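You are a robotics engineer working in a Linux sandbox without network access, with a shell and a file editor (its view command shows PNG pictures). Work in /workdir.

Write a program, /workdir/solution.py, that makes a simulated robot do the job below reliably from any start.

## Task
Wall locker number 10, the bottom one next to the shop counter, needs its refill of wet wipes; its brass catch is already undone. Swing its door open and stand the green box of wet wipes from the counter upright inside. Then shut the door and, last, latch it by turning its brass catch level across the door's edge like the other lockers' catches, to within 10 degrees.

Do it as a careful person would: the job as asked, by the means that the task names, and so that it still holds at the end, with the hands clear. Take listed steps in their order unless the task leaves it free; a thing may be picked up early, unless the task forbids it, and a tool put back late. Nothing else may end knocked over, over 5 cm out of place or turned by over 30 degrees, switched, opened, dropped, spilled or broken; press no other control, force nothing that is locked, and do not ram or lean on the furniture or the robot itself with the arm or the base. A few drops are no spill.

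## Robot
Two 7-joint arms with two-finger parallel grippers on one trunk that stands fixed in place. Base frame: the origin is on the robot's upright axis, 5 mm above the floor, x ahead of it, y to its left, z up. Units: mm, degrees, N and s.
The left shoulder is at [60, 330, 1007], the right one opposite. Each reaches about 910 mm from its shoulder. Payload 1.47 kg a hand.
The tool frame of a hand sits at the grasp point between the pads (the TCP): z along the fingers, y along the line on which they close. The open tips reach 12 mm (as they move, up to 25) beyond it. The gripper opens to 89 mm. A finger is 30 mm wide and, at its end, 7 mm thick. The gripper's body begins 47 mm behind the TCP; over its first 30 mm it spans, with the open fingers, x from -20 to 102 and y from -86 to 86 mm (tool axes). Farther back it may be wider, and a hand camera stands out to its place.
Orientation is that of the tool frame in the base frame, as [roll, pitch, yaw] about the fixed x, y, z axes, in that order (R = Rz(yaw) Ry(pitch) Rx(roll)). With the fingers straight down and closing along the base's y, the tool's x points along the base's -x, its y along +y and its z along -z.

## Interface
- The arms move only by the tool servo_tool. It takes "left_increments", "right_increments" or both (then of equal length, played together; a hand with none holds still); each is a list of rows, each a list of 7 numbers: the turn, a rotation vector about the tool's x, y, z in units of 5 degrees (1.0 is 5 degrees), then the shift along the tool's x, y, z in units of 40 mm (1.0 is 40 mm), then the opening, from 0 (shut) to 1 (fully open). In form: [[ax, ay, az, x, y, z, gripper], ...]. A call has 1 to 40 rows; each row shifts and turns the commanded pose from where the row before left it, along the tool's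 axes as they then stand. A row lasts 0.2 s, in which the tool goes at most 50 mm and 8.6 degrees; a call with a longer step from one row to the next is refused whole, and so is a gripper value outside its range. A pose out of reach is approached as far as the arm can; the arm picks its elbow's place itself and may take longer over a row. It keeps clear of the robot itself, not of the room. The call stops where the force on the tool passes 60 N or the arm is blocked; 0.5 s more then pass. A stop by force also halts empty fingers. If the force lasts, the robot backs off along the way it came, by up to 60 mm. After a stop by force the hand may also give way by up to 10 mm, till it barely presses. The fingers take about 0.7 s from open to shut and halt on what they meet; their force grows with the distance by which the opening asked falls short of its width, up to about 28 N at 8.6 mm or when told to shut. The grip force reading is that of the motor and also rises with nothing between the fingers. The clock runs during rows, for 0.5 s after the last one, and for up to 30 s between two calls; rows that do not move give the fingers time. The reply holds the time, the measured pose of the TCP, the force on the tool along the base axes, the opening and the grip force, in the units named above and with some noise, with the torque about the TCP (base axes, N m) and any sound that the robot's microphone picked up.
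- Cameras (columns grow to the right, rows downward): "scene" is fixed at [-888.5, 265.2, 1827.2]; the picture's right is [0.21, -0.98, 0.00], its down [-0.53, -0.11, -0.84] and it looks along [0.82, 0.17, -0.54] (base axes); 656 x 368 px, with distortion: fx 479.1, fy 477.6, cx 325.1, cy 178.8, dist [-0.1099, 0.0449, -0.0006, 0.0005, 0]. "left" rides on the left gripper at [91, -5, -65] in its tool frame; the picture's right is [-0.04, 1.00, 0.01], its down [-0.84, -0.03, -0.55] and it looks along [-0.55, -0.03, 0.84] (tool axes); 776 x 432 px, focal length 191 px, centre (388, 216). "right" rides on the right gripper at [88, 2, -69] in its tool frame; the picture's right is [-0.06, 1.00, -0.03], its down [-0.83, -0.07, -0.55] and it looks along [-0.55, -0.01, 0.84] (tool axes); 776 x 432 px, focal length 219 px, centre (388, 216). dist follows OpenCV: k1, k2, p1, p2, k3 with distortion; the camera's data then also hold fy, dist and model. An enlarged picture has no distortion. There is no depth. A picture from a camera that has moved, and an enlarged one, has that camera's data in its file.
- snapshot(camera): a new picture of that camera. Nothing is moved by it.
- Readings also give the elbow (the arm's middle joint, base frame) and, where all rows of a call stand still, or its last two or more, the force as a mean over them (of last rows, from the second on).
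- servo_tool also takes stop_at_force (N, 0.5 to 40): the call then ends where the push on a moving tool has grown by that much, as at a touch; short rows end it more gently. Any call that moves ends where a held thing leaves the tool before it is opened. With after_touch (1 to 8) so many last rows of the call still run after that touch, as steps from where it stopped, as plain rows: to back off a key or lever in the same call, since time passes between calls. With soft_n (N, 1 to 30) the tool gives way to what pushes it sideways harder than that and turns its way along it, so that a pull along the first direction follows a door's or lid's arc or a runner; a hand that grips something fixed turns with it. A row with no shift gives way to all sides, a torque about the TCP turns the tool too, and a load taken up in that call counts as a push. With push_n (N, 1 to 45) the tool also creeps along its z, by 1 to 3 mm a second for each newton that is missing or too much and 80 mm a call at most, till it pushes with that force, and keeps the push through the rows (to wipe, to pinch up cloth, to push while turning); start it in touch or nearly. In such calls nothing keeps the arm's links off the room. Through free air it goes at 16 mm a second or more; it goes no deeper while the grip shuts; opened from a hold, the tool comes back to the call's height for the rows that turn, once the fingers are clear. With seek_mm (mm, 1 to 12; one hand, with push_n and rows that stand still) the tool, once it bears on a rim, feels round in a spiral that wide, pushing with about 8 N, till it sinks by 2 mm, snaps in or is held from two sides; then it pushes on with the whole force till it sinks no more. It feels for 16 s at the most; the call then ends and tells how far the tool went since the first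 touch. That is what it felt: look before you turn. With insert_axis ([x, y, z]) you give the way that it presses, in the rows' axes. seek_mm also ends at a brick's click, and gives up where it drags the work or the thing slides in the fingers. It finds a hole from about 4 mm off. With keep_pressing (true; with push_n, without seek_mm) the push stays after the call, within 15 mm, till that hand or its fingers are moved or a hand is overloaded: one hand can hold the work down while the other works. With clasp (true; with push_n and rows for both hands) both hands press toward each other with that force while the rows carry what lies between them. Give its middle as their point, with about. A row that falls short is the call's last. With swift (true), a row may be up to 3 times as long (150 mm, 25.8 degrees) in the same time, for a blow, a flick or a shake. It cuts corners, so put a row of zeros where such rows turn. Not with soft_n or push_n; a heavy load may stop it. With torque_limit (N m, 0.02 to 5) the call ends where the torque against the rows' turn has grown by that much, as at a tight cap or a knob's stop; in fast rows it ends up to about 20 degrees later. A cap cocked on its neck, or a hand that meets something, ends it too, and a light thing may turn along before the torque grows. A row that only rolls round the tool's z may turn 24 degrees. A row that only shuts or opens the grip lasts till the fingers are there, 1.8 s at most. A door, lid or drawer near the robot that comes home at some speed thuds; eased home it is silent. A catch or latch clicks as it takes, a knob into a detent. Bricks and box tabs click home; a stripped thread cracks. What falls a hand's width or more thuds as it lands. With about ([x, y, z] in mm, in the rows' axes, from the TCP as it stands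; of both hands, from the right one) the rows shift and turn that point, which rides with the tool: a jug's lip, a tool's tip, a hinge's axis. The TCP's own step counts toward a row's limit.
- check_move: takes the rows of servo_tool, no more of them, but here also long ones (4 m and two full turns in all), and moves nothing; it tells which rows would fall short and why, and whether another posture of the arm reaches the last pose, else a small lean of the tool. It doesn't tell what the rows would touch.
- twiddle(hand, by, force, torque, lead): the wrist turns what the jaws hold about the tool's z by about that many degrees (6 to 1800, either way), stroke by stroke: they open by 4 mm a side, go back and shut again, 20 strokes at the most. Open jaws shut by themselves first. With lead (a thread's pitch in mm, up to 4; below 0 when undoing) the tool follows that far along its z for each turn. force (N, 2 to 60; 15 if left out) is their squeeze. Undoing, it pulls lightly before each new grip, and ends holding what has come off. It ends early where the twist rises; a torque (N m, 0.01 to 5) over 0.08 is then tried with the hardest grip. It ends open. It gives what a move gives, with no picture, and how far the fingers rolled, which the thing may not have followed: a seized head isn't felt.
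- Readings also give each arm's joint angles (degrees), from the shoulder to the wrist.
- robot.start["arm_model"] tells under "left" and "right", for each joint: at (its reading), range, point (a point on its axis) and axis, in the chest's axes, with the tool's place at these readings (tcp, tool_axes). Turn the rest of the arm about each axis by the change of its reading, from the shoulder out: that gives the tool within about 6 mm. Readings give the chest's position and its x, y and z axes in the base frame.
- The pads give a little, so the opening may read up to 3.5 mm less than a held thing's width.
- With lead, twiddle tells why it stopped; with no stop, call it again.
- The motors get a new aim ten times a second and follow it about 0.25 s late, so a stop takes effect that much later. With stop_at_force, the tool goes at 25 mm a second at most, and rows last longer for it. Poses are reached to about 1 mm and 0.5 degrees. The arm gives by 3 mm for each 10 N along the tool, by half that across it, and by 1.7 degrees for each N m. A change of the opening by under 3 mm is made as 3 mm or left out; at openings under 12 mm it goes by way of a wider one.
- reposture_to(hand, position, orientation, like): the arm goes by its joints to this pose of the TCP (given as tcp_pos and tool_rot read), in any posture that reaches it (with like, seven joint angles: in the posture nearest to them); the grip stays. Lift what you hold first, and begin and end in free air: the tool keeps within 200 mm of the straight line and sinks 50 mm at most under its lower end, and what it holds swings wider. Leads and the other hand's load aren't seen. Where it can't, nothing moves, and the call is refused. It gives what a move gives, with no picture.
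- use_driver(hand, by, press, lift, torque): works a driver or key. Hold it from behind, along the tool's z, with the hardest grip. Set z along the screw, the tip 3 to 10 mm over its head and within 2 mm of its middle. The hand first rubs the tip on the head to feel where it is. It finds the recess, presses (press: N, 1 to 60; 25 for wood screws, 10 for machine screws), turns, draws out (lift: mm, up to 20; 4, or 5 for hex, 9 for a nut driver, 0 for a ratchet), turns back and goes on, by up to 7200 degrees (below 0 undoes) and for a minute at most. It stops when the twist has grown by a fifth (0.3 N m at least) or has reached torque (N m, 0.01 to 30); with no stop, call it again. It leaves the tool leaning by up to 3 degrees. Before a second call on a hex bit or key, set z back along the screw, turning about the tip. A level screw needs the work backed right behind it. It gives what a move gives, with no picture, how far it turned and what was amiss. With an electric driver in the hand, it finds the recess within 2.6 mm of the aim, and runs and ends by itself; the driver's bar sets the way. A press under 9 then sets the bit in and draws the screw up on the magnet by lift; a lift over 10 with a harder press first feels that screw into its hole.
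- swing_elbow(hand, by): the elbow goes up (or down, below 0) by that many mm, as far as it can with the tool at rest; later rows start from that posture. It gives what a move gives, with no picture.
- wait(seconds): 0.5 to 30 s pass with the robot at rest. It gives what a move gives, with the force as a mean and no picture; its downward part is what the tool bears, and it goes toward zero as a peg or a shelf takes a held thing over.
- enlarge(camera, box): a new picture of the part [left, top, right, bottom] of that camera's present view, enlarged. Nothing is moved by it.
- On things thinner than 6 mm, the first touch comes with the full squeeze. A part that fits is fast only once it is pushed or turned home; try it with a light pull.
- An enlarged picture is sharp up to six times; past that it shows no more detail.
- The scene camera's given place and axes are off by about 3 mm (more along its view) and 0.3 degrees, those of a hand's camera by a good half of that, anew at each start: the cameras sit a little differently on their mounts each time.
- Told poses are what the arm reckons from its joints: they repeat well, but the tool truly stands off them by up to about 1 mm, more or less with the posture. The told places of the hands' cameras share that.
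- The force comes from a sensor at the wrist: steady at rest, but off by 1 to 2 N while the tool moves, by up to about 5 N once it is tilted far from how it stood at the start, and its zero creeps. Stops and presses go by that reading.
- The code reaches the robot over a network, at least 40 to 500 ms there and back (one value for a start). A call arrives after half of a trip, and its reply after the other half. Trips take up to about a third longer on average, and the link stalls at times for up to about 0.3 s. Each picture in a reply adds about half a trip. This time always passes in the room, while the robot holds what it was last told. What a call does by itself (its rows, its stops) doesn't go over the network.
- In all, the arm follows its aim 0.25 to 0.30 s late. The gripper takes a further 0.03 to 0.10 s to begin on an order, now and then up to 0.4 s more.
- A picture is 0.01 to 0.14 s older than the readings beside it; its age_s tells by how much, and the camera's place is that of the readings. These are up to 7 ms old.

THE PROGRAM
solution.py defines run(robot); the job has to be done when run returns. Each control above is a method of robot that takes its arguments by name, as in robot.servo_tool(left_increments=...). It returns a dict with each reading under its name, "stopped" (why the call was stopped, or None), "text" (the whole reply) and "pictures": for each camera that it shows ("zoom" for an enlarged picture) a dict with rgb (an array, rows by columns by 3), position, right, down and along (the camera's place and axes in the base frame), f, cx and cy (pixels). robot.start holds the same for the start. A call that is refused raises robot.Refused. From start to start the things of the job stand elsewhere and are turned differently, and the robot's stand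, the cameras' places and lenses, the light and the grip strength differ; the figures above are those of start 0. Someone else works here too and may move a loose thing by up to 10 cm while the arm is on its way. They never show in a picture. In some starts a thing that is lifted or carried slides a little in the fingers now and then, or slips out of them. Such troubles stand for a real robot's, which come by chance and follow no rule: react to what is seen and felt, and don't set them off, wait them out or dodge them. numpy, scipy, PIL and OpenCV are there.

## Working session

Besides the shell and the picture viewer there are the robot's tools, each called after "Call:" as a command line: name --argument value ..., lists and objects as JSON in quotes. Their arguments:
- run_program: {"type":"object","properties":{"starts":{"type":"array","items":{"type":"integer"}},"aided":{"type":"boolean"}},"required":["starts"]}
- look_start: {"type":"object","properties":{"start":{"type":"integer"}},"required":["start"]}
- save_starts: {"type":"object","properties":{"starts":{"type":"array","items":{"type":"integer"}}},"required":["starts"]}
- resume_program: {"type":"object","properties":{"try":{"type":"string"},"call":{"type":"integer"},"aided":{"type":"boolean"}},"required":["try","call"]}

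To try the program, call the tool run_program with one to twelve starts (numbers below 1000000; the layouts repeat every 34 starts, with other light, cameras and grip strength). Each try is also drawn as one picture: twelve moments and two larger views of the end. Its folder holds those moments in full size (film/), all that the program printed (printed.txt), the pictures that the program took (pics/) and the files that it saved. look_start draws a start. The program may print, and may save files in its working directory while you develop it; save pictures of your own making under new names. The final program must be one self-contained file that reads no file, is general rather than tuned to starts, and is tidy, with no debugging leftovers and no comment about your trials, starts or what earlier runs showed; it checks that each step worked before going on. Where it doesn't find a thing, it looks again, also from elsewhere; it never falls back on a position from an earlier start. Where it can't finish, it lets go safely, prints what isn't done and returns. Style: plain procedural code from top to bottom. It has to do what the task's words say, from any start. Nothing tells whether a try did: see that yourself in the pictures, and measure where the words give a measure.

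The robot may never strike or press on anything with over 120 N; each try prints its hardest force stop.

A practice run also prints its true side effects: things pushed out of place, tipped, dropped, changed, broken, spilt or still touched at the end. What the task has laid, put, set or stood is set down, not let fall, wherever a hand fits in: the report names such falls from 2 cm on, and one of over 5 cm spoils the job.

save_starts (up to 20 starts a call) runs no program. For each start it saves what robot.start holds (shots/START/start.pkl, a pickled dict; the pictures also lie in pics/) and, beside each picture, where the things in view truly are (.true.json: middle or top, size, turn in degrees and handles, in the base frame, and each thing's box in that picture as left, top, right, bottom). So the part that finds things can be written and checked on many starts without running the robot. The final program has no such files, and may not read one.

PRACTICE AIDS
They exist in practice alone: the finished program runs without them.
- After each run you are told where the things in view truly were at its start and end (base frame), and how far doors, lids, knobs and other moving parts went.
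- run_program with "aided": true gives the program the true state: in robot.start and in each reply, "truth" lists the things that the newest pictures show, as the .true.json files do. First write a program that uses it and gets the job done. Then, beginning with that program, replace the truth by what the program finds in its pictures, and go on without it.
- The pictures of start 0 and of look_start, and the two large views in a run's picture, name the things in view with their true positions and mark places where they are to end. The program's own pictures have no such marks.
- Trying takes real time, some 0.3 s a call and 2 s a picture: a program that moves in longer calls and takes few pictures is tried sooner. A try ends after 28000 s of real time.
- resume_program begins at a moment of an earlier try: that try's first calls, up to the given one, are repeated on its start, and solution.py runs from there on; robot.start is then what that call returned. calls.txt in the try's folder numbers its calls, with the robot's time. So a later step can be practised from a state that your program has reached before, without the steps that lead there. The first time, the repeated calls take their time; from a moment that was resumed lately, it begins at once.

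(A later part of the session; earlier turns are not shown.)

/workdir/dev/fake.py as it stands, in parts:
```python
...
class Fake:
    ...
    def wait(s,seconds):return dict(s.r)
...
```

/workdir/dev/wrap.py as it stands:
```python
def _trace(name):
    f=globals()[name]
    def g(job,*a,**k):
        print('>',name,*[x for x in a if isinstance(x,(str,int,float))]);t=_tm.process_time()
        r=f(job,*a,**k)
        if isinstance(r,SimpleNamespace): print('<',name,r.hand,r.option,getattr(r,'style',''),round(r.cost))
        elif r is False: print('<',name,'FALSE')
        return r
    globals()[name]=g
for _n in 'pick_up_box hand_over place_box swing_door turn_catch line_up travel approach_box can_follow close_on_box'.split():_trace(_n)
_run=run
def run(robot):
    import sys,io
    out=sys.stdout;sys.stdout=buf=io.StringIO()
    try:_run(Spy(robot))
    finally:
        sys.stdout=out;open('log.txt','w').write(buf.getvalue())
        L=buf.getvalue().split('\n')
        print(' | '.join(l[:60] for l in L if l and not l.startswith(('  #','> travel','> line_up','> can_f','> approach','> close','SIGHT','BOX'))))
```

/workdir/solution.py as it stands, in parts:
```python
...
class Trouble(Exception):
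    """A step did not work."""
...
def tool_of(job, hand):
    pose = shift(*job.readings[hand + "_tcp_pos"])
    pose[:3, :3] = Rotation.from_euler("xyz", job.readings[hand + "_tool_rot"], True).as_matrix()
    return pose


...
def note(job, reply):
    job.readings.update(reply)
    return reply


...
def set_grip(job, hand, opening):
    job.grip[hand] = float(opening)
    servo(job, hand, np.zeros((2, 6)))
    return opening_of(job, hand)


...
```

```bash
cd /workdir && sed 's/door=0.0 catch=90.0//;s/  */ /g' runs/011_start8/log.txt | grep -v repos | cut -c1-240 | head -48; echo; sed 's/door=0.0 catch=90.0//;s/  */ /g' runs/011_start4/log.txt | grep -v '^> [tc]a*r*[an]'| cut -c1-220 | head -75
```

```text
> pick_up_box
 #1 snapshot {'camera': 'scene'}
BOX {'name': 'wet wipes box', 'centre': [738.0, -500.0, 946.0], 'size': [119.0, 67.0, 119.0], 'yaw': -95.0, 'tilt': 0, 'foot_top_z': [887.0, 1005.0]}
> line_up the box 89.0
> travel left
> travel right
> can_follow right
< line_up right 328 45
> approach_box right
 #11 snapshot {'camera': 'right'}
SIGHT {'name': 'wet wipes box', 'centre': [738.0, -500.0, 946.0], 'size': [119.0, 67.0, 119.0], 'yaw': -95.0, 'tilt': 0, 'foot_top_z': [887.0, 1005.0]} delta [0. 0. 0.] 0.0 own tilt 0.0
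> can_follow right
 #12 servo r t19 n5 p[-189.5 230.8 -26.2] q[ 49 71 -82 74 12 58 81] F[-1. 0.1 -0.6] T[ -1 -16 -4] w88.9/0.1 
 #13 snapshot {'camera': 'right'}
SIGHT {'name': 'wet wipes box', 'centre': [738.0, -500.0, 946.0], 'size': [119.0, 67.0, 119.0], 'yaw': -95.0, 'tilt': 0, 'foot_top_z': [887.0, 1005.0]} delta [0. 0. 0.] 0.0 own tilt 0.0
> can_follow right
 #14 servo r t22 n4 p[-146.7 224.7 -59. ] q[ 47 72 -80 80 13 50 80] F[-2.1 -1.3 2. ] T[-1 -7 0] w88.9/0.1 
> close_on_box right
 #15 servo r t24 n2 p[-147.3 224.3 -57.5] q[ 47 72 -80 80 13 51 81] F[-2.5 0.4 3. ] T[-16 -23 -19] w59.7/23.2 heard: crack
 #16 servo r t26 n8 p[-157.6 227. 21.1] q[ 46 67 -84 72 12 58 76] F[-0.7 0. -2.4] T[-4 1 -2] w43.7/21.3 
 #17 servo r t28 n2 p[-158.1 226.7 20.8] q[ 46 67 -84 72 12 58 76] F[-0.8 0. 0.1] T[-2 -4 -2] w88.9/0.0 
 #18 servo r t30 n8 p[-236.9 236.9 47.8] q[ 45 67 -83 58 10 72 80] F[-0.7 -0.1 -0.5] T[ 1 -11 1] w88.9/0.0 
 #19 snapshot {'camera': 'scene'}
BOX {'name': 'wet wipes box', 'centre': [764.0, -473.0, 946.0], 'size': [119.0, 67.0, 119.0], 'yaw': -85.0, 'tilt': 0, 'foot_top_z': [887.0, 1005.0]}
> line_up the box 89.0
> travel right
> can_follow right
< line_up right 584 67
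> approach_box right
 #22 snapshot {'camera': 'right'}
SIGHT {'name': 'wet wipes box', 'centre': [764.0, -473.0, 946.0], 'size': [119.0, 67.0, 119.0], 'yaw': -85.0, 'tilt': 0, 'foot_top_z': [887.0, 1005.0]} delta [0. 0. 0.] 0.0 own tilt 0.0
> can_follow right
 #23 servo r t38 n5 p[-202.1 247.4 -3.7] q[ 22 30 -32 81 -4 46 79] F[-0.1 0.1 -0.6] T[ 2 -3 -2] w88.9/0.0 
 #24 snapshot {'camera': 'right'}
SIGHT {'name': 'wet wipes box', 'centre': [764.0, -473.0, 946.0], 'size': [119.0, 67.0, 119.0], 'yaw': -85.0, 'tilt': 0, 'foot_top_z': [887.0, 1005.0]} delta [0. 0. 0.] 0.0 own tilt 0.0
> can_follow right
 #25 servo r t42 n4 p[-182.7 248.4 -56.7] q[ 20 33 -32 86 -3 38 78] F[-0.1 0.2 -0.3] T[-1 -3 -2] w88.9/0.0 
> close_on_box right
 #26 servo r t44 n2 p[-181.2 243.6 -54.9] q[ 20 33 -32 85 -3 41 79] F[ -1.4 -10.6 4.1] T[-74 15 -81] w57.3/23.2 
 #27 servo r t47 n2 p[-179.3 239.7 -55.3] q[ 20 33 -32 83 -3 44 80] F[-0.1 0.1 -0.5] T[ 1 -4 -2] w88.5/0.1 right hand out of reach, approached as far as the arm can: row 1 (row 1: the arm can't take that pose from this posture; short by 0.0
< close_on_box FALSE
 #28 servo r t49 n8 p[-228.2 254.4 92.4] q[ 20 33 -31 60 -2 63 78] F[ 0. 0.2 -0.4] T[ 0 -1 -2] w88.5/0.1 
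 #29 snapshot {'camera': 'scene'}
BOX {'name': 'wet wipes box', 'centre': [771.0, -476.0, 946.0], 'size': [119.0, 67.0, 119.0], 'yaw': -88.0, 'tilt': 0, 'foot_top_z': [887.0, 1005.0]}
> line_up the box 89.0
> travel right
> can_follow right
< line_up right 668 72

> pick_up_box
 #1 snapshot {'camera': 'scene'}
BOX {'name': 'wet wipes box', 'centre': [806.0, 125.0, 931.0], 'size': [114.0, 69.0, 114.0], 'yaw': -60.0, 'tilt': 0, 'foot_top_z': [874.0, 988.0]}
> line_up the box 89.0
 #2 repos l t2 dev 2 p[-291.5 -26.3 160.7] q[ 27 16 -12 65 29 96 -104] F[-0.1 -0.4 -0.3] T[ 2 -6 3] w88.9/0.1 
 #3 repos l t4 dev 3 p[-249.5 235.9 71.5] q[ 19 36 -33 59 55 76 -74] F[ 0.3 -0.6 -1.4] T[ 3 -8 4] w88.9/0.0 
< line_up left 460 17
> approach_box left
 #4 snapshot {'camera': 'left'}
SIGHT {'name': 'wet wipes box', 'centre': [806.0, 125.0, 931.0], 'size': [114.0, 69.0, 114.0], 'yaw': -60.0, 'tilt': 0, 'foot_top_z': [874.0, 988.0]} delta [0. 0. 0.] 0.0 own tilt 0.0
 #5 servo l t9 n5 p[-215.4 228. -16.9] q[ 22 40 -29 67 57 65 -78] F[-0.1 -1. -0.6] T[ 9 -8 8] w88.9/0.2 
 #6 snapshot {'camera': 'left'}
SIGHT {'name': 'wet wipes box', 'centre': [865.0, 75.0, 931.0], 'size': [114.0, 69.0, 114.0], 'yaw': -57.0, 'tilt': 0, 'foot_top_z': [874.0, 988.0]} delta [ 59. -50. 0.] 3.0 own tilt 0.0
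 #7 servo l t12 n8 p[-249.9 235.9 71.1] q[ 18 36 -30 60 53 75 -74] F[-0.2 -0.9 -1.4] T[ 5 -15 7] w88.9/0.0 
< approach_box FALSE
 #8 snapshot {'camera': 'scene'}
BOX {'name': 'wet wipes box', 'centre': [865.0, 75.0, 931.0], 'size': [114.0, 69.0, 114.0], 'yaw': -57.0, 'tilt': 0, 'foot_top_z': [874.0, 988.0]}
> line_up the box 89.0
 #9 repos l t14 dev 1 p[-175.5 241.9 75.4] q[ 33 38 -37 65 45 47 -60] F[ 0.4 -1. -1.2] T[13 -7 8] w88.9/0.1 
< line_up left 472 52
> approach_box left
 #10 snapshot {'camera': 'left'}
SIGHT {'name': 'wet wipes box', 'centre': [865.0, 75.0, 931.0], 'size': [114.0, 69.0, 114.0], 'yaw': -57.0, 'tilt': 0, 'foot_top_z': [874.0, 988.0]} delta [0. 0. 0.] 0.0 own tilt 0.0
 #11 servo l t19 n5 p[-141.5 234.8 -13.5] q[ 33 44 -31 68 48 35 -63] F[ 0.2 -0.5 -0.9] T[ 6 -7 4] w88.9/0.1 
 #12 snapshot {'camera': 'left'}
SIGHT {'name': 'wet wipes box', 'centre': [865.0, 75.0, 931.0], 'size': [114.0, 69.0, 114.0], 'yaw': -57.0, 'tilt': 0, 'foot_top_z': [874.0, 988.0]} delta [0. 0. 0.] 0.0 own tilt 0.0
 #13 servo l t22 n4 p[-112.1 227.8 -60.5] q[ 32 52 -29 62 49 33 -61] F[ 0.4 -0.7 -0.3] T[7 1 5] w88.9/0.0 
> close_on_box left
 #14 servo l t24 n2 p[-112.3 227.3 -60.5] q[ 32 52 -29 62 49 33 -61] F[ 1. -0.6 0.9] T[25 -8 2] w81.9/27.2 
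 #15 servo l t27 n8 p[-121. 231.7 23.9] q[ 31 49 -34 54 46 44 -55] F[ 0.2 -0.5 -2.5] T[ 8 -5 4] w81.9/26.3 
> hand_over
 #16 servo r t29 n2 p[-250.1 -376.1 240.5] q[ 76 -30 -29 86 -16 119 -137] F[-0.4 0.4 0.2] T[-6 -6 0] w88.9/0.1 
 #17 repos r t31 dev 0 p[-173.5 -449.5 263.8] q[ 42 -27 -22 82 -12 122 -137] F[-0.1 0.2 0. ] T[-4 -1 -1] w88.9/0.0 
 #18 repos r t32 dev 1 p[-132.5 -532.6 281.5] q[ 9 -25 -15 78 -8 124 -137] F[-0.1 0.4 -0.2] T[-6 -1 0] w88.9/0.0 
 #19 repos r t34 dev 2 p[-118.8 -616.4 294.8] q[ -24 -22 -8 74 -4 127 -136] F[-0.1 0.4 0.1] T[-5 -1 0] w88.9/0.1 
 #20 repos r t36 dev 5 p[-128.6 -698.7 302.9] q[ -55 -20 -2 70 -1 130 -135] F[-0.1 0.3 0. ] T[-4 -1 0] w88.9/0.1 
 #21 repos l t37 dev 1 p[-173.3 106. 144.7] q[ 38 21 -25 76 32 48 -50] F[ 0.2 -0.6 -2.6] T[ 8 -9 5] w81.9/26.8 
 #22 repos l t39 dev 0 p[-267.5 -41.1 212.8] q[ 47 -7 -19 97 18 51 -46] F[-0.2 -0.5 -2.1] T[ 5 -9 2] w81.9/25.9 
 #23 repos l t41 dev 0 p[-397.7 -161.1 228.6] q[ 54 -35 -11 118 5 55 -41] F[ 0.2 -0.8 -2.4] T[ 6 -8 6] w81.9/26.3 
 #24 repos r t42 dev 1 p[-189.4 -559.9 268.1] q[ -50 -25 15 78 5 138 -112] F[-0. 0.3 -0.3] T[-4 1 1] w88.9/0.1 
 #25 repos r t44 dev 4 p[-189. -503.4 242.4] q[-41 -26 12 86 15 132 -77] F[-0.4 0.4 -0.1] T[-5 -5 2] w88.9/0.0 
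 #26 repos r t46 dev 2 p[-200.8 -446.9 223.8] q[-38 -27 12 94 27 126 -46] F[ 0.1 0.6 -0.3] T[-6 3 4] w88.9/0.1 
 #27 repos r t47 dev 0 p[-221.2 -393.8 214. ] q[-36 -28 12 101 39 121 -14] F[-0. 0.6 -0.3] T[-4 1 3] w88.9/0.0 
 #28 repos r t49 dev 1 p[-244.4 -347.4 212.7] q[-32 -30 11 109 51 115 18] F[-0.2 0.6 -0.4] T[-3 1 3] w88.9/0.1 
 #29 repos r t51 dev 2 p[-266.5 -308.7 218.3] q[-24 -31 8 116 61 108 51] F[-0.1 0.7 -0.1] T[-4 0 5] w88.9/0.1 
 #30 repos r t52 dev 1 p[-280.4 -278.9 225.6] q[-20 -32 8 124 73 102 84] F[-0.4 0.8 -0.5] T[0 1 4] w88.9/0.1 
> approach_box right
 #31 snapshot {'camera': 'right'}
SIGHT {'name': 'wet wipes box', 'centre': [371.0, -1.0, 1220.0], 'size': [114.0, 69.0, 114.0], 'yaw': -90.0, 'tilt': 0, 'foot_top_z': [1163.0, 1278.0]} delta [ 1.2 -1.3 0.4] -0.1 own tilt 0.1
 #32 servo r t56 n3 p[-320.3 -239.5 205.5] q[-18 -34 15 128 78 94 84] F[-0.2 0.8 -0.4] T[2 4 5] w88.9/0.0 
 #33 snapshot {'camera': 'right'}
SIGHT {'name': 'wet wipes box', 'centre': [371.0, -1.0, 1220.0], 'size': [114.0, 69.0, 114.0], 'yaw': -90.0, 'tilt': 0, 'foot_top_z': [1163.0, 1278.0]} delta [ 0.1 0. -0. ] -0.0 own tilt 0.1
 #34 servo r t59 n4 p[-352.7 -206.5 188.5] q[-15 -34 21 129 82 87 84] F[-0.1 0.7 -0.3] T[0 3 6] w88.9/0.0 
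> close_on_box right
 #35 servo r t61 n2 p[-349.5 -207.4 188.2] q[-15 -34 20 129 82 87 83] F[ 5. 0.7 -0.5] T[ 0 -13 16] w57.3/21.6 heard: crack
 #36 servo r t63 n2 p[-348.9 -207.3 188.9] q[-15 -34 20 129 82 87 83] F[-0.4 0.4 -0.3] T[1 1 0] w88.9/0.0 
< close_on_box FALSE
 #37 servo r t65 n6 p[-283.1 -277.5 226.1] q[-18 -32 7 124 72 101 85] F[-0.1 0.6 -0.4] T[1 3 4] w88.9/0.1 
 #38 repos r t67 dev 1 p[-270.7 -308. 228.7] q[-21 -31 7 116 62 107 52] F[-0.6 0.6 -0.1] T[-4 -2 1] w88.9/0.0 
 #39 repos r t69 dev 0 p[-253.2 -346.5 232. ] q[-24 -31 6 108 50 112 20] F[-0.6 0.5 -0.4] T[-2 -2 -1] w88.9/0.0 
 #40 repos r t70 dev 3 p[-232.3 -392.4 239.9] q[-24 -30 4 100 39 117 -12] F[-0.3 0.4 -0.2] T[-4 -3 -1] w88.9/0.1 
 #41 repos r t72 dev 1 p[-213.9 -444.2 252.9] q[-29 -30 5 92 29 124 -45] F[-0.1 0.4 -0.2] T[-5 1 1] w88.9/0.0 
 #42 repos r t74 dev 1 p[-203.5 -500.1 272.5] q[-34 -29 6 84 18 130 -78] F[-0.1 0.4 0. ] T[-5 -1 0] w88.9/0.0 
 #43 repos r t75 dev 2 p[-145.1 -590.8 287.7] q[ -44 -24 2 77 9 130 -107] F[-0.1 0.2 -0.1] T[-5 -1 0] w88.9/0.1 
 #44 repos r t77 dev 4 p[-128.6 -698.6 302.6] q[ -56 -20 -2 70 -1 130 -136] F[ 0.1 0.2 -0.1] T[-6 3 0] w88.9/0.1 
 #45 repos l t78 dev 1 p[-427.2 -100.4 147.6] q[ 49 -36 -20 126 15 60 -72] F[-0.1 -0.8 -2. ] T[ 6 -6 4] w69.8/24.4 
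 #46 repos l t80 dev 1 p[-467.7 -68.8 88.7] q[ 42 -36 -27 133 27 67 -103] F[ 0.3 -0.7 -2. ] T[ 4 -4 2] w69.8/24.3 
 #47 repos r t82 dev 2 p[-149.6 -682.6 363.9] q[ -32 -21 0 59 -22 133 -109] F[-0.1 0.4 0.2] T[-5 -1 -1] w88.9/0.2 
 #48 repos r t83 dev 0 p[-178.9 -686.8 425. ] q[-14 -22 3 48 -42 136 -85] F[-0.1 0.2 0.1] T[-4 -1 0] w88.9/0.1 
 #49 repos r t85 dev 1 p[-201. -718.5 466.9] q[ 8 -22 5 38 -62 139 -59] F[-0.1 0.5 0.1] T[-7 1 -4] w88.9/0.0 
 #50 repos r t86 dev 1 p[-120.5 -667.8 565.6] q[ 8 -23 6 52 -72 110 -60] F[-0.1 -0. 0.2] T[0 1 1] w88.9/0.2 
 #51 repos r t88 dev 1 p[ -92.1 -548.2 644.7] q[ 10 -25 7 68 -82 80 -60] F[-0.1 0.6 0.4] T[ 2 8 -10] w88.9/0.0 
 #52 repos r t90 dev 0 p[-123.2 -375.2 646.8] q[ 14 -26 7 83 -94 51 -60] F[ 0.3 0.4 -0.4] T[ 4 -6 -5] w88.9/0.0 
 #53 repos r t91 dev 1 p[-206.3 -214.4 535.9] q[ 15 -28 8 98 -104 21 -60] F[-0.5 0.9 -0.3] T[ 9 1 -14] w88.9/0.1 
 #54 repos r t93 dev 1 p[-320.9 -148.8 336. ] q[ 20 -29 8 114 -115 -7 -62] F[-0.3 0.4 -0.4] T[ 4 0 -5] w88.9/0.1 
```

```bash
cd /workdir && sed 's/  */ /g' runs/011_start3/log.txt | grep -v 'repos\|^> [tc]a*r*[an]\|snapshot'| sed 's/q\[[^]]*\]//;s/{.name.: .wet wipes box., //' | cut -c1-200; cat > dev/e6.py <<'E'
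def close_on_box(job,hand,box):
    T=job.box_size[1];print('T',T,(np.linalg.inv(box)@tool_of(job,hand))[:3].round(2).tolist())
    for d in np.arange(14,-10,-1.):
        if T+d>84: continue
        set_grip(job,hand,89);set_grip(job,hand,T+d);r=job.readings;a=(r[hand+'_gripper_width'],r[hand+'_grip_force'],'crack' in r['text'])
        note(job,job.robot.wait(seconds=1));print(T+d,*a,r[hand+'_gripper_width'],r[hand+'_grip_force'],'crack' in r['text'])
    raise Trouble('end')
E
cat src/*.py dev/spy.py dev/aid.py dev/e6.py dev/wrap.py > solution.py
```

```text
> pick_up_box
BOX 'centre': [497.0, 645.0, 941.0], 'size': [126.0, 70.0, 126.0], 'yaw': 13.0, 'tilt': 0, 'foot_top_z': [878.0, 1004.0]}
> line_up the box 89.0
 #2 servo l t4 n10 p[-274. -119.2 214.1]  F[-0.3 -0.2 0. ] T[ 1 -5 0] w88.9/0.1 door=0.0 catch=90.0
< line_up left 768 12
> approach_box left
SIGHT 'centre': [497.0, 645.0, 941.0], 'size': [126.0, 70.0, 126.0], 'yaw': 13.0, 'tilt': 0, 'foot_top_z': [878.0, 1004.0]} delta [0. 0. 0.] 0.0 own tilt 0.0
 #8 servo l t16 n6 p[-119.1 166.8 -4.9]  F[-0.1 0.2 -0.3] T[-4 -1 0] w88.9/0.1 door=0.0 catch=90.0
SIGHT 'centre': [497.0, 645.0, 941.0], 'size': [126.0, 70.0, 126.0], 'yaw': 13.0, 'tilt': 0, 'foot_top_z': [878.0, 1004.0]} delta [0. 0. 0.] 0.0 own tilt 0.0
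 #10 servo l t19 n4 p[-112.9 167.6 -61.7]  F[-0.2 0.3 -0.2] T[-4 -2 0] w88.9/0.1 door=0.0 catch=90.0
> close_on_box left
 #11 servo l t21 n2 p[-113.1 167.8 -62.1]  F[-1.3 0. -0.2] T[ -9 -14 -1] w69.2/23.4 door=0.0 catch=90.0
 #12 servo l t24 n8 p[-115.2 168.5 27.4]  F[-0.1 -0.2 -4.9] T[3 8 1] w69.2/23.3 door=0.0 catch=90.0
> hand_over
 #13 servo r t26 n2 p[-336.4 -420.5 239.9]  F[-0.1 -0.1 -0.1] T[ 1 -2 1] w88.9/0.0 door=0.0 catch=90.0
> approach_box right
SIGHT 'centre': [279.0, 2.0, 1077.0], 'size': [126.0, 70.0, 126.0], 'yaw': -60.0, 'tilt': 2, 'foot_top_z': [1011.0, 1142.0]} delta [-1.1 0.7 -2.8] -0.1 own tilt 0.2
 #26 servo r t48 n4 p[-346.1 -521.3 55.9]  F[-1. 0.7 -2.3] T[28 12 -9] w88.9/0.1 door=0.0 catch=90.0
SIGHT 'centre': [279.0, 2.0, 1076.0], 'size': [126.0, 70.0, 126.0], 'yaw': -60.0, 'tilt': 2, 'foot_top_z': [1011.0, 1142.0]} delta [ 0. 0.1 -0.9] 0.0 own tilt 0.2
 #28 servo r t52 n4 p[-365.4 -476.3 46.6]  F[-0.9 0.8 -2.7] T[34 15 -9] w88.9/0.0 door=0.0 catch=90.0
> close_on_box right
 #29 servo r t53 n2 p[-365.5 -476.7 45.7]  F[-0.9 1. -2.7] T[13 9 -4] w68.9/23.8 door=0.0 catch=90.0
 #30 servo l t55 n2 p[-386.1 -431.2 76.6]  F[-0.1 0.1 -0.5] T[-4 -2 -1] w88.4/0.1 door=0.0 catch=90.0
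 #31 servo l t58 n7 p[-391.5 -415.5 185.6]  F[-0. -0.1 -0.7] T[-1 -1 -1] w88.4/0.0 door=0.0 catch=90.0
> swing_door 84.0
> line_up the door's knob 50.0
 #32 servo l t60 n2 p[-391.3 -415.4 185.8]  F[-0.3 0. -0.5] T[-3 -5 0] w49.7/0.0 door=0.0 catch=90.0
< line_up left 106 (180, 25, 25) 35
 #44 servo l t80 n5 p[ -34.9 -228.8 56.5]  F[-0.4 0.4 -0.5] T[ 0 -6 -7] w49.7/0.1 door=0.0 catch=90.0
 #45 servo l t82 n2 p[ -35.5 -225.5 56.5]  F[-2.9 3.7 0.6] T[-5 -3 1] w22.1/23.9 door=-0.0 catch=90.0
 #46 servo l t90 n35 p[-227.4 -34.1 56.7]  F[-0.4 0.4 -0.6] T[ -2 -36 2] w22.1/24.7 door=72.2 catch=90.0
 #47 servo l t93 n12 p[-230.3 10. 56.7]  F[ 0.3 -1.2 -0.4] T[ 1 -35 -27] w22.1/23.7 door=83.3 catch=90.0
 #48 servo l t94 n2 p[-230.8 11.2 56.4]  F[-0.6 0.2 -0.4] T[-6 -8 4] w50.4/0.0 door=83.3 catch=90.0
 #49 servo l t96 n5 p[-235.4 56.3 78.1]  F[-0.7 -0. -0.9] T[-10 -10 5] w50.4/0.0 door=83.3 catch=90.0
> hand_over
 #51 servo l t99 n2 p[-235.2 55.9 77.9]  F[-0.7 0.1 -1. ] T[-13 -10 4] w88.9/0.0 door=83.3 catch=90.0
> approach_box left
SIGHT 'centre': [370.0, 5.0, 1219.0], 'size': [126.0, 70.0, 126.0], 'yaw': -90.0, 'tilt': 2, 'foot_top_z': [1154.0, 1284.0]} delta [-0.2 5. -0.5] -0.1 own tilt 0.2
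 #72 servo l t135 n3 p[-279.2 -371.3 228.4]  F[-0.5 -0.1 -0.6] T[-7 -7 2] w88.9/0.0 door=83.3 catch=90.0
SIGHT 'centre': [370.0, 5.0, 1219.0], 'size': [126.0, 70.0, 126.0], 'yaw': -90.0, 'tilt': 2, 'foot_top_z': [1154.0, 1284.0]} delta [ 0.1 -0.1 0. ] -0.0 own tilt 0.2
 #74 servo l t138 n4 p[-284.4 -418. 211.2]  F[-0.6 -0. -0.7] T[-8 -7 4] w88.9/0.1 door=83.3 catch=90.0
> close_on_box left
 #75 servo l t140 n2 p[-283.8 -417.1 211.1]  F[1.8 0.3 0.6] T[-4 -9 26] w69.2/23.7 door=83.3 catch=90.0
 #76 servo r t142 n2 p[-292. -491. 189.5]  F[-0.4 1. -3. ] T[38 -7 -8] w88.4/0.0 door=83.3 catch=90.0
 #77 servo r t144 n7 p[-304.6 -598.6 209.7]  F[-0.7 1.4 -3. ] T[ 38 -7 -10] w88.4/0.0 door=83.3 catch=90.0
> place_box
> line_up the open locker
< line_up left 13 15
SIGHT 'centre': [524.0, 326.0, 1114.0], 'size': [126.0, 70.0, 126.0], 'yaw': 21.0, 'tilt': 2, 'foot_top_z': [1048.0, 1179.0]} delta [-1.3 -1.8 -1. ] -0.2 own tilt 0.4
 #83 servo l t162 n13 p[ 68. -128.3 110. ]  F[ 0.5 0. -0.9] T[ 1 9 -2] w69.2/24.1 door=83.3 catch=90.0
 #84 servo l t165 n16 p[ 68.2 -130.7 90.4]  F[ 0.5 0.2 -0.9] T[ 6 -16 -1] w69.2/23.7 door=83.3 catch=90.0 stopped in row 14 (left hand): the force on the tool changed by as much as was asked; the comm
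 #85 servo l t168 n2 p[ 68.1 -129.5 89.4]  F[ 0.1 0.3 -1.1] T[ 5 -10 -5] w88.9/0.0 door=83.3 catch=90.0
 #86 servo l t171 n10 p[ -37.8 -157.3 93.7]  F[ 0.4 0.5 -0.7] T[ 3 -3 -5] w88.9/0.2 door=83.3 catch=90.0
SIGHT 'centre': [724.0, 374.0, 1097.0], 'size': [126.0, 70.0, 126.0], 'yaw': 22.0, 'tilt': 0, 'foot_top_z': [1034.0, 1160.0]} delta [ 0.6 -0.1 -0.8] 0.9 own tilt 1.2
STOWED [ 102.8 -123.5 63. ]
> swing_door 0
> line_up the door's knob 50.0
 #88 servo l t173 n2 p[ -37.4 -157.4 93.4]  F[ 0.4 0.2 -1.1] T[ 6 -9 -2] w49.7/0.1 door=83.3 catch=90.0
< line_up left 106 (180, 25, 25) 33
 #98 servo l t192 n5 p[-230.6 8.5 57.5]  F[-0.6 -0.1 -1. ] T[-10 -10 4] w49.7/0.0 door=83.3 catch=90.0
 #99 servo l t194 n2 p[-230.6 8.9 57.6]  F[-0.4 -0.3 -1. ] T[-10 -13 9] w22.1/24.2 door=83.3 catch=90.0
 #100 servo l t202 n35 p[ -75.2 -215.7 56.8]  F[ 0.9 3.4 -1.3] T[-6 -4 2] w22.1/23.6 door=10.4 catch=90.0
 #101 servo l t205 n11 p[ -34.5 -225.8 57. ]  F[ 1.7 6.3 -1. ] T[ 7 -6 23] w22.1/24.0 door=0.0 catch=90.0 heard: click
 #102 servo l t206 n6 p[ -34.5 -225.8 57. ]  F[ 0.9 1.6 -0.8] T[ -1 -4 -15] w22.1/23.8 door=-0.0 catch=90.0 stopped in row 5 (left hand): the force on the tool changed by as much as was asked; the com
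 #103 servo l t208 n2 p[ -34.5 -225.8 57. ]  F[ 0.2 0.1 -0.8] T[ 1 -5 -2] w50.4/0.1 door=0.0 catch=90.0
 #104 servo l t210 n5 p[ -79.9 -226.3 77.8]  F[ 0.3 0.4 -1.1] T[-1 -7 -6] w50.4/0.1 door=0.0 catch=90.0
> turn_catch
> line_up the catch 35.0
 #106 servo l t212 n2 p[ -79.8 -226. 77.8]  F[ 0.4 0.2 -1. ] T[ 1 -7 -3] w35.1/0.1 door=0.0 catch=90.0
< line_up left 1 22
 #113 servo l t224 n4 p[ -35.1 -276.8 129.9]  F[ 0.5 0. -1.5] T[ 3 -18 -4] w35.1/0.1 door=0.0 catch=90.0
 #114 servo l t226 n2 p[ -34.9 -275.2 130. ]  F[-0.4 2.9 -0.5] T[27 12 7] w6.0/23.5 door=0.0 catch=90.0
 #115 servo l t231 n24 p[ -35. -275.7 130.4]  F[ 1. 5.2 -1.1] T[ 47 -16 -4] w6.0/23.5 door=0.0 catch=-0.0
 #116 servo l t233 n2 p[ -35. -275.7 130.4]  F[ 0.3 -0. -1.1] T[ 2 -13 -2] w34.8/0.0 door=0.0 catch=0.0
 #117 servo l t235 n5 p[ -91. -279.1 130. ]  F[ 0.2 0.2 -1. ] T[ 4 -12 -5] w34.8/0.1 door=0.0 catch=0.0
Done
```

Call:
run_program --starts '[8,3]' --aided true

```text
start 8: the program ran to its end; ended at 128 s after 86 calls; force stops 0; side effects: wet wipes box broken; wet wipes box is still touched; picture: runs/012_start8/film.png
truly, at the start (base frame, mm): locker ten door middle [390.0, -639.0, 1153.0], turned to 0.0 degrees (shut 0.0, open 88.0); wet wipes box middle [738.0, -500.0, 946.0], turned -95.0 degrees; locker ten catch middle [246.0, -631.0, 1182.0], turned to 90.0 degrees (shut 0.0, open 90.0); locker seven catch middle [255.0, -630.0, 1413.0], turned to -0.0 degrees (shut 0.0, open 90.0); locker seven door middle [390.0, -639.0, 1393.0], turned to 0.0 degrees (shut 0.0, open 88.0); locker eight door middle [101.0, -650.0, 1393.0], turned to 0.0 degrees (shut 0.0, open 88.0); locker eleven door middle [101.0, -650.0, 1153.0], turned to 0.0 degrees (shut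 0.0, open 88.0)
truly, at the end (base frame, mm): locker ten door middle [390.0, -639.0, 1153.0], turned to 0.0 degrees (shut 0.0, open 88.0); wet wipes box middle [752.0, -511.0, 948.0], turned -80.0 degrees; locker ten catch middle [246.0, -631.0, 1182.0], turned to 90.0 degrees (shut 0.0, open 90.0); card reader enter key middle [708.0, -363.0, 911.0], slid to -0.0 (shut 0.0, open 2.0); card reader five key middle [733.0, -336.0, 917.0], slid to -0.0 (shut 0.0, open 2.0); card reader cancel key middle [696.0, -332.0, 911.0], slid to -0.0 (shut 0.0, open 2.0); card reader middle [771.0, -322.0, 913.0], turned -69.0 degrees; till one key middle [942.0, -559.0, 1048.0], slid to -0.0 (shut 0.0, open 2.0); till five key middle [966.0, -582.0, 1055.0], slid to -0.0 (shut 0.0, open 2.0); till cash drawer middle [968.0, -583.0, 923.0], slid to -0.0 (shut 0.0, open 300.0); till cash key middle [925.0, -704.0, 1040.0], slid to -0.0 (shut 0.0, open 2.0); sample drawer middle [864.0, -517.0, 703.0], slid to 0.0 (shut 0.0, open 382.0); ticket button middle [986.0, -272.0, 991.0], slid to -0.0 (shut 0.0, open 4.0); visit card middle [762.0, -161.0, 888.0], turned -67.0 degrees; till void key middle [994.0, -701.0, 1062.0], slid to -0.0 (shut 0.0, open 2.0); ticket printer middle [1021.0, -241.0, 937.0], turned -88.0 degrees
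truly, parts that move: locker ten door turns from 0 (shut) to 88 (open) degrees: 0 at the start, 0 to 0 on the way, 0 at the end; locker ten catch turns from 0 (shut) to 90 (open) degrees: 90 at the start, 90 to 90 on the way, 90 at the end; locker seven catch turns from 0 (shut) to 90 (open) degrees: -0 at the start, -0 to -0 on the way, -0 at the end; locker seven door turns from 0 (shut) to 88 (open) degrees: 0 at the start, 0 to 0 on the way, 0 at the end; locker eight door turns from 0 (shut) to 88 (open) degrees: 0 at the start, 0 to 0 on the way, 0 at the end; locker eleven door turns from 0 (shut) to 88 (open) degrees: 0 at the start, 0 to 0 on the way, 0 at the end; card reader cancel key slides from 0 (shut) to 2 (open) mm: -0 at the start, -0 to -0 on the way, -0 at the end; card reader enter key slides from 0 (shut) to 2 (open) mm: -0 at the start, -0 to -0 on the way, -0 at the end
> pick_up_box | < line_up right 328  45 | T 67.0 [[0.5, 0.23, 0.84, -26.46], [-0.0, -0.96, 0.27, 1.8], | 81.0 80.7 0.1 False 80.7 0.0 False | 80.0 80.0 0.5 False 80.0 0.3 False | 79.0 79.6 1.5 False 79.6 1.5 False | 78.0 78.8 2.6 False 78.8 2.6 False | 77.0 78.0 3.1 False 78.0 3.7 False | 76.0 77.2 3.4 False 77.2 3.1 False | 75.0 76.4 3.8 False 76.4 3.6 False | 74.0 75.3 3.7 False 75.3 3.5 False | 73.0 74.5 4.0 False 74.5 4.2 False | 72.0 74.1 4.6 False 74.1 5.1 False | 71.0 72.9 5.4 False 72.9 5.1 False | 70.0 72.2 6.3 False 72.2 6.4 False | 69.0 71.4 5.8 False 71.4 6.0 False | 68.0 71.0 6.5 False 70.6 7.3 False | 67.0 69.8 7.7 False 69.8 7.6 False | 66.0 69.0 8.6 False 68.2 7.1 False | 65.0 68.6 9.3 False 68.2 9.5 False | 64.0 67.9 12.4 False 67.9 12.4 False | 63.0 67.9 12.6 False 67.5 13.1 False | 62.0 65.9 13.1 False 65.9 13.7 False | 61.0 65.5 12.8 False 65.5 12.8 False | 60.0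 64.7 12.7 False 64.7 13.9 False | 59.0 63.6 13.6 False 63.6 13.8 False | 58.0 62.8 14.0 True 62.8 14.3 False | end | Not done

start 3: the program ran to its end; ended at 147 s after 88 calls; force stops 0; side effects: wet wipes box is still touched; picture: runs/012_start3/film.png
truly, at the start (base frame, mm): locker ten door middle [628.0, 354.0, 1145.0], turned to 0.0 degrees (shut 0.0, open 88.0); wet wipes box middle [497.0, 645.0, 941.0], turned 13.0 degrees; locker ten catch middle [629.0, 209.0, 1173.0], turned to 90.0 degrees (shut 0.0, open 90.0); locker eight door middle [659.0, 66.0, 1385.0], turned to 0.0 degrees (shut 0.0, open 88.0); locker eleven door middle [659.0, 66.0, 1145.0], turned to 0.0 degrees (shut 0.0, open 88.0); locker eleven catch middle [659.0, -70.0, 1164.0], turned to -0.0 degrees (shut 0.0, open 90.0); locker eight catch middle [659.0, -70.0, 1404.0], turned to -0.0 degrees (shut 0.0, open 90.0); locker seven catch middle [629.0, 218.0, 1404.0], turned to -0.0 degrees (shut 0.0, open 90.0); locker seven door middle [628.0, 354.0, 1385.0], turned to 0.0 degrees (shut 0.0, open 88.0)
truly, at the end (base frame, mm): locker ten door middle [628.0, 354.0, 1145.0], turned to 0.0 degrees (shut 0.0, open 88.0); wet wipes box middle [506.0, 696.0, 941.0], turned 14.0 degrees; locker ten catch middle [629.0, 209.0, 1173.0], turned to 90.0 degrees (shut 0.0, open 90.0); card reader enter key middle [300.0, 645.0, 903.0], slid to -0.0 (shut 0.0, open 2.0); card reader five key middle [274.0, 670.0, 909.0], slid to -0.0 (shut 0.0, open 2.0); card reader cancel key middle [269.0, 634.0, 903.0], slid to -0.0 (shut 0.0, open 2.0); card reader middle [260.0, 708.0, 904.0], turned 20.0 degrees; till cash drawer middle [534.0, 927.0, 914.0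], slid to 0.0 (shut 0.0, open 300.0); sample drawer middle [475.0, 819.0, 694.0], slid to 0.0 (shut 0.0, open 382.0); ticket button middle [222.0, 924.0, 982.0], slid to -0.0 (shut 0.0, open 4.0); locker eight door middle [659.0, 66.0, 1385.0], turned to 0.0 degrees (shut 0.0, open 88.0); locker eleven door middle [659.0, 66.0, 1145.0], turned to 0.0 degrees (shut 0.0, open 88.0); locker eleven catch middle [659.0, -70.0, 1164.0], turned to -0.0 degrees (shut 0.0, open 90.0); locker eight catch middle [659.0, -70.0, 1404.0], turned to -0.0 degrees (shut 0.0, open 90.0); locker seven catch middle [629.0, 218.0, 1404.0], turned to -0.0 degrees (shut 0.0, open 90.0); ticket printer middle [189.0, 957.0, 928.0], turned 6.0 degrees
truly, parts that move: locker ten door turns from 0 (shut) to 88 (open) degrees: 0 at the start, 0 to 0 on the way, 0 at the end; locker ten catch turns from 0 (shut) to 90 (open) degrees: 90 at the start, 90 to 90 on the way, 90 at the end; locker eight door turns from 0 (shut) to 88 (open) degrees: 0 at the start, 0 to 0 on the way, 0 at the end; locker eleven door turns from 0 (shut) to 88 (open) degrees: 0 at the start, 0 to 0 on the way, 0 at the end; locker eleven catch turns from 0 (shut) to 90 (open) degrees: -0 at the start, -0 to -0 on the way, -0 at the end; locker eight catch turns from 0 (shut) to 90 (open) degrees: -0 at the start, -0 to -0 on the way, -0 at the end; locker seven catch turns from 0 (shut) to 90 (open) degrees: -0 at the start, -0 to -0 on the way, -0 at the end; locker seven door turns from 0 (shut) to 88 (open) degrees: 0 at the start, 0 to 0 on the way, 0 at the end
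> pick_up_box | < line_up left 768  12 | < approach_box FALSE | < line_up left 684  13 | T 70.0 [[0.99, 0.01, 0.14, -38.01], [0.01, -1.0, 0.0, 0.1],  | 84.0 84.0 0.0 False 84.0 0.1 False | 83.0 82.7 0.0 False 82.7 0.1 False | 82.0 81.9 0.1 False 81.9 0.0 False | 81.0 80.9 0.1 False 80.9 0.0 False | 80.0 80.1 0.1 False 80.1 0.2 False | 79.0 78.8 0.0 False 78.8 0.1 False | 78.0 78.0 0.1 False 78.0 0.0 False | 77.0 76.7 0.0 False 76.7 0.1 False | 76.0 75.9 0.0 False 75.9 0.0 False | 75.0 74.9 0.1 False 74.9 0.1 False | 74.0 74.1 0.0 False 74.1 0.0 False | 73.0 72.8 0.1 False 73.3 0.3 False | 72.0 72.0 1.0 False 72.0 0.8 False | 71.0 71.2 1.0 False 71.2 0.8 False | 70.0 69.9 0.5 False 70.5 0.7 False | 69.0 69.9 1.8 False 69.9 1.8 False | 68.0 69.7 4.2 False 69.7 4.7 False | 67.0 69.7 6.6 False 69.7 6.4 False | 66.0 69.7 9.4 False 69.7 9.2 False | 65.0 69.7 12.1 False 69.7 12.1 False | 64.0 69.7 14.5 False 69.7 14.0 False | 63.0 69.2 19.0 False 69.2 18.8 False | 62.0 69.2 23.4 False 69.2 23.8 False | 61.0 69.2 19.3 False 69.2 19.5 False | end | Not done
```

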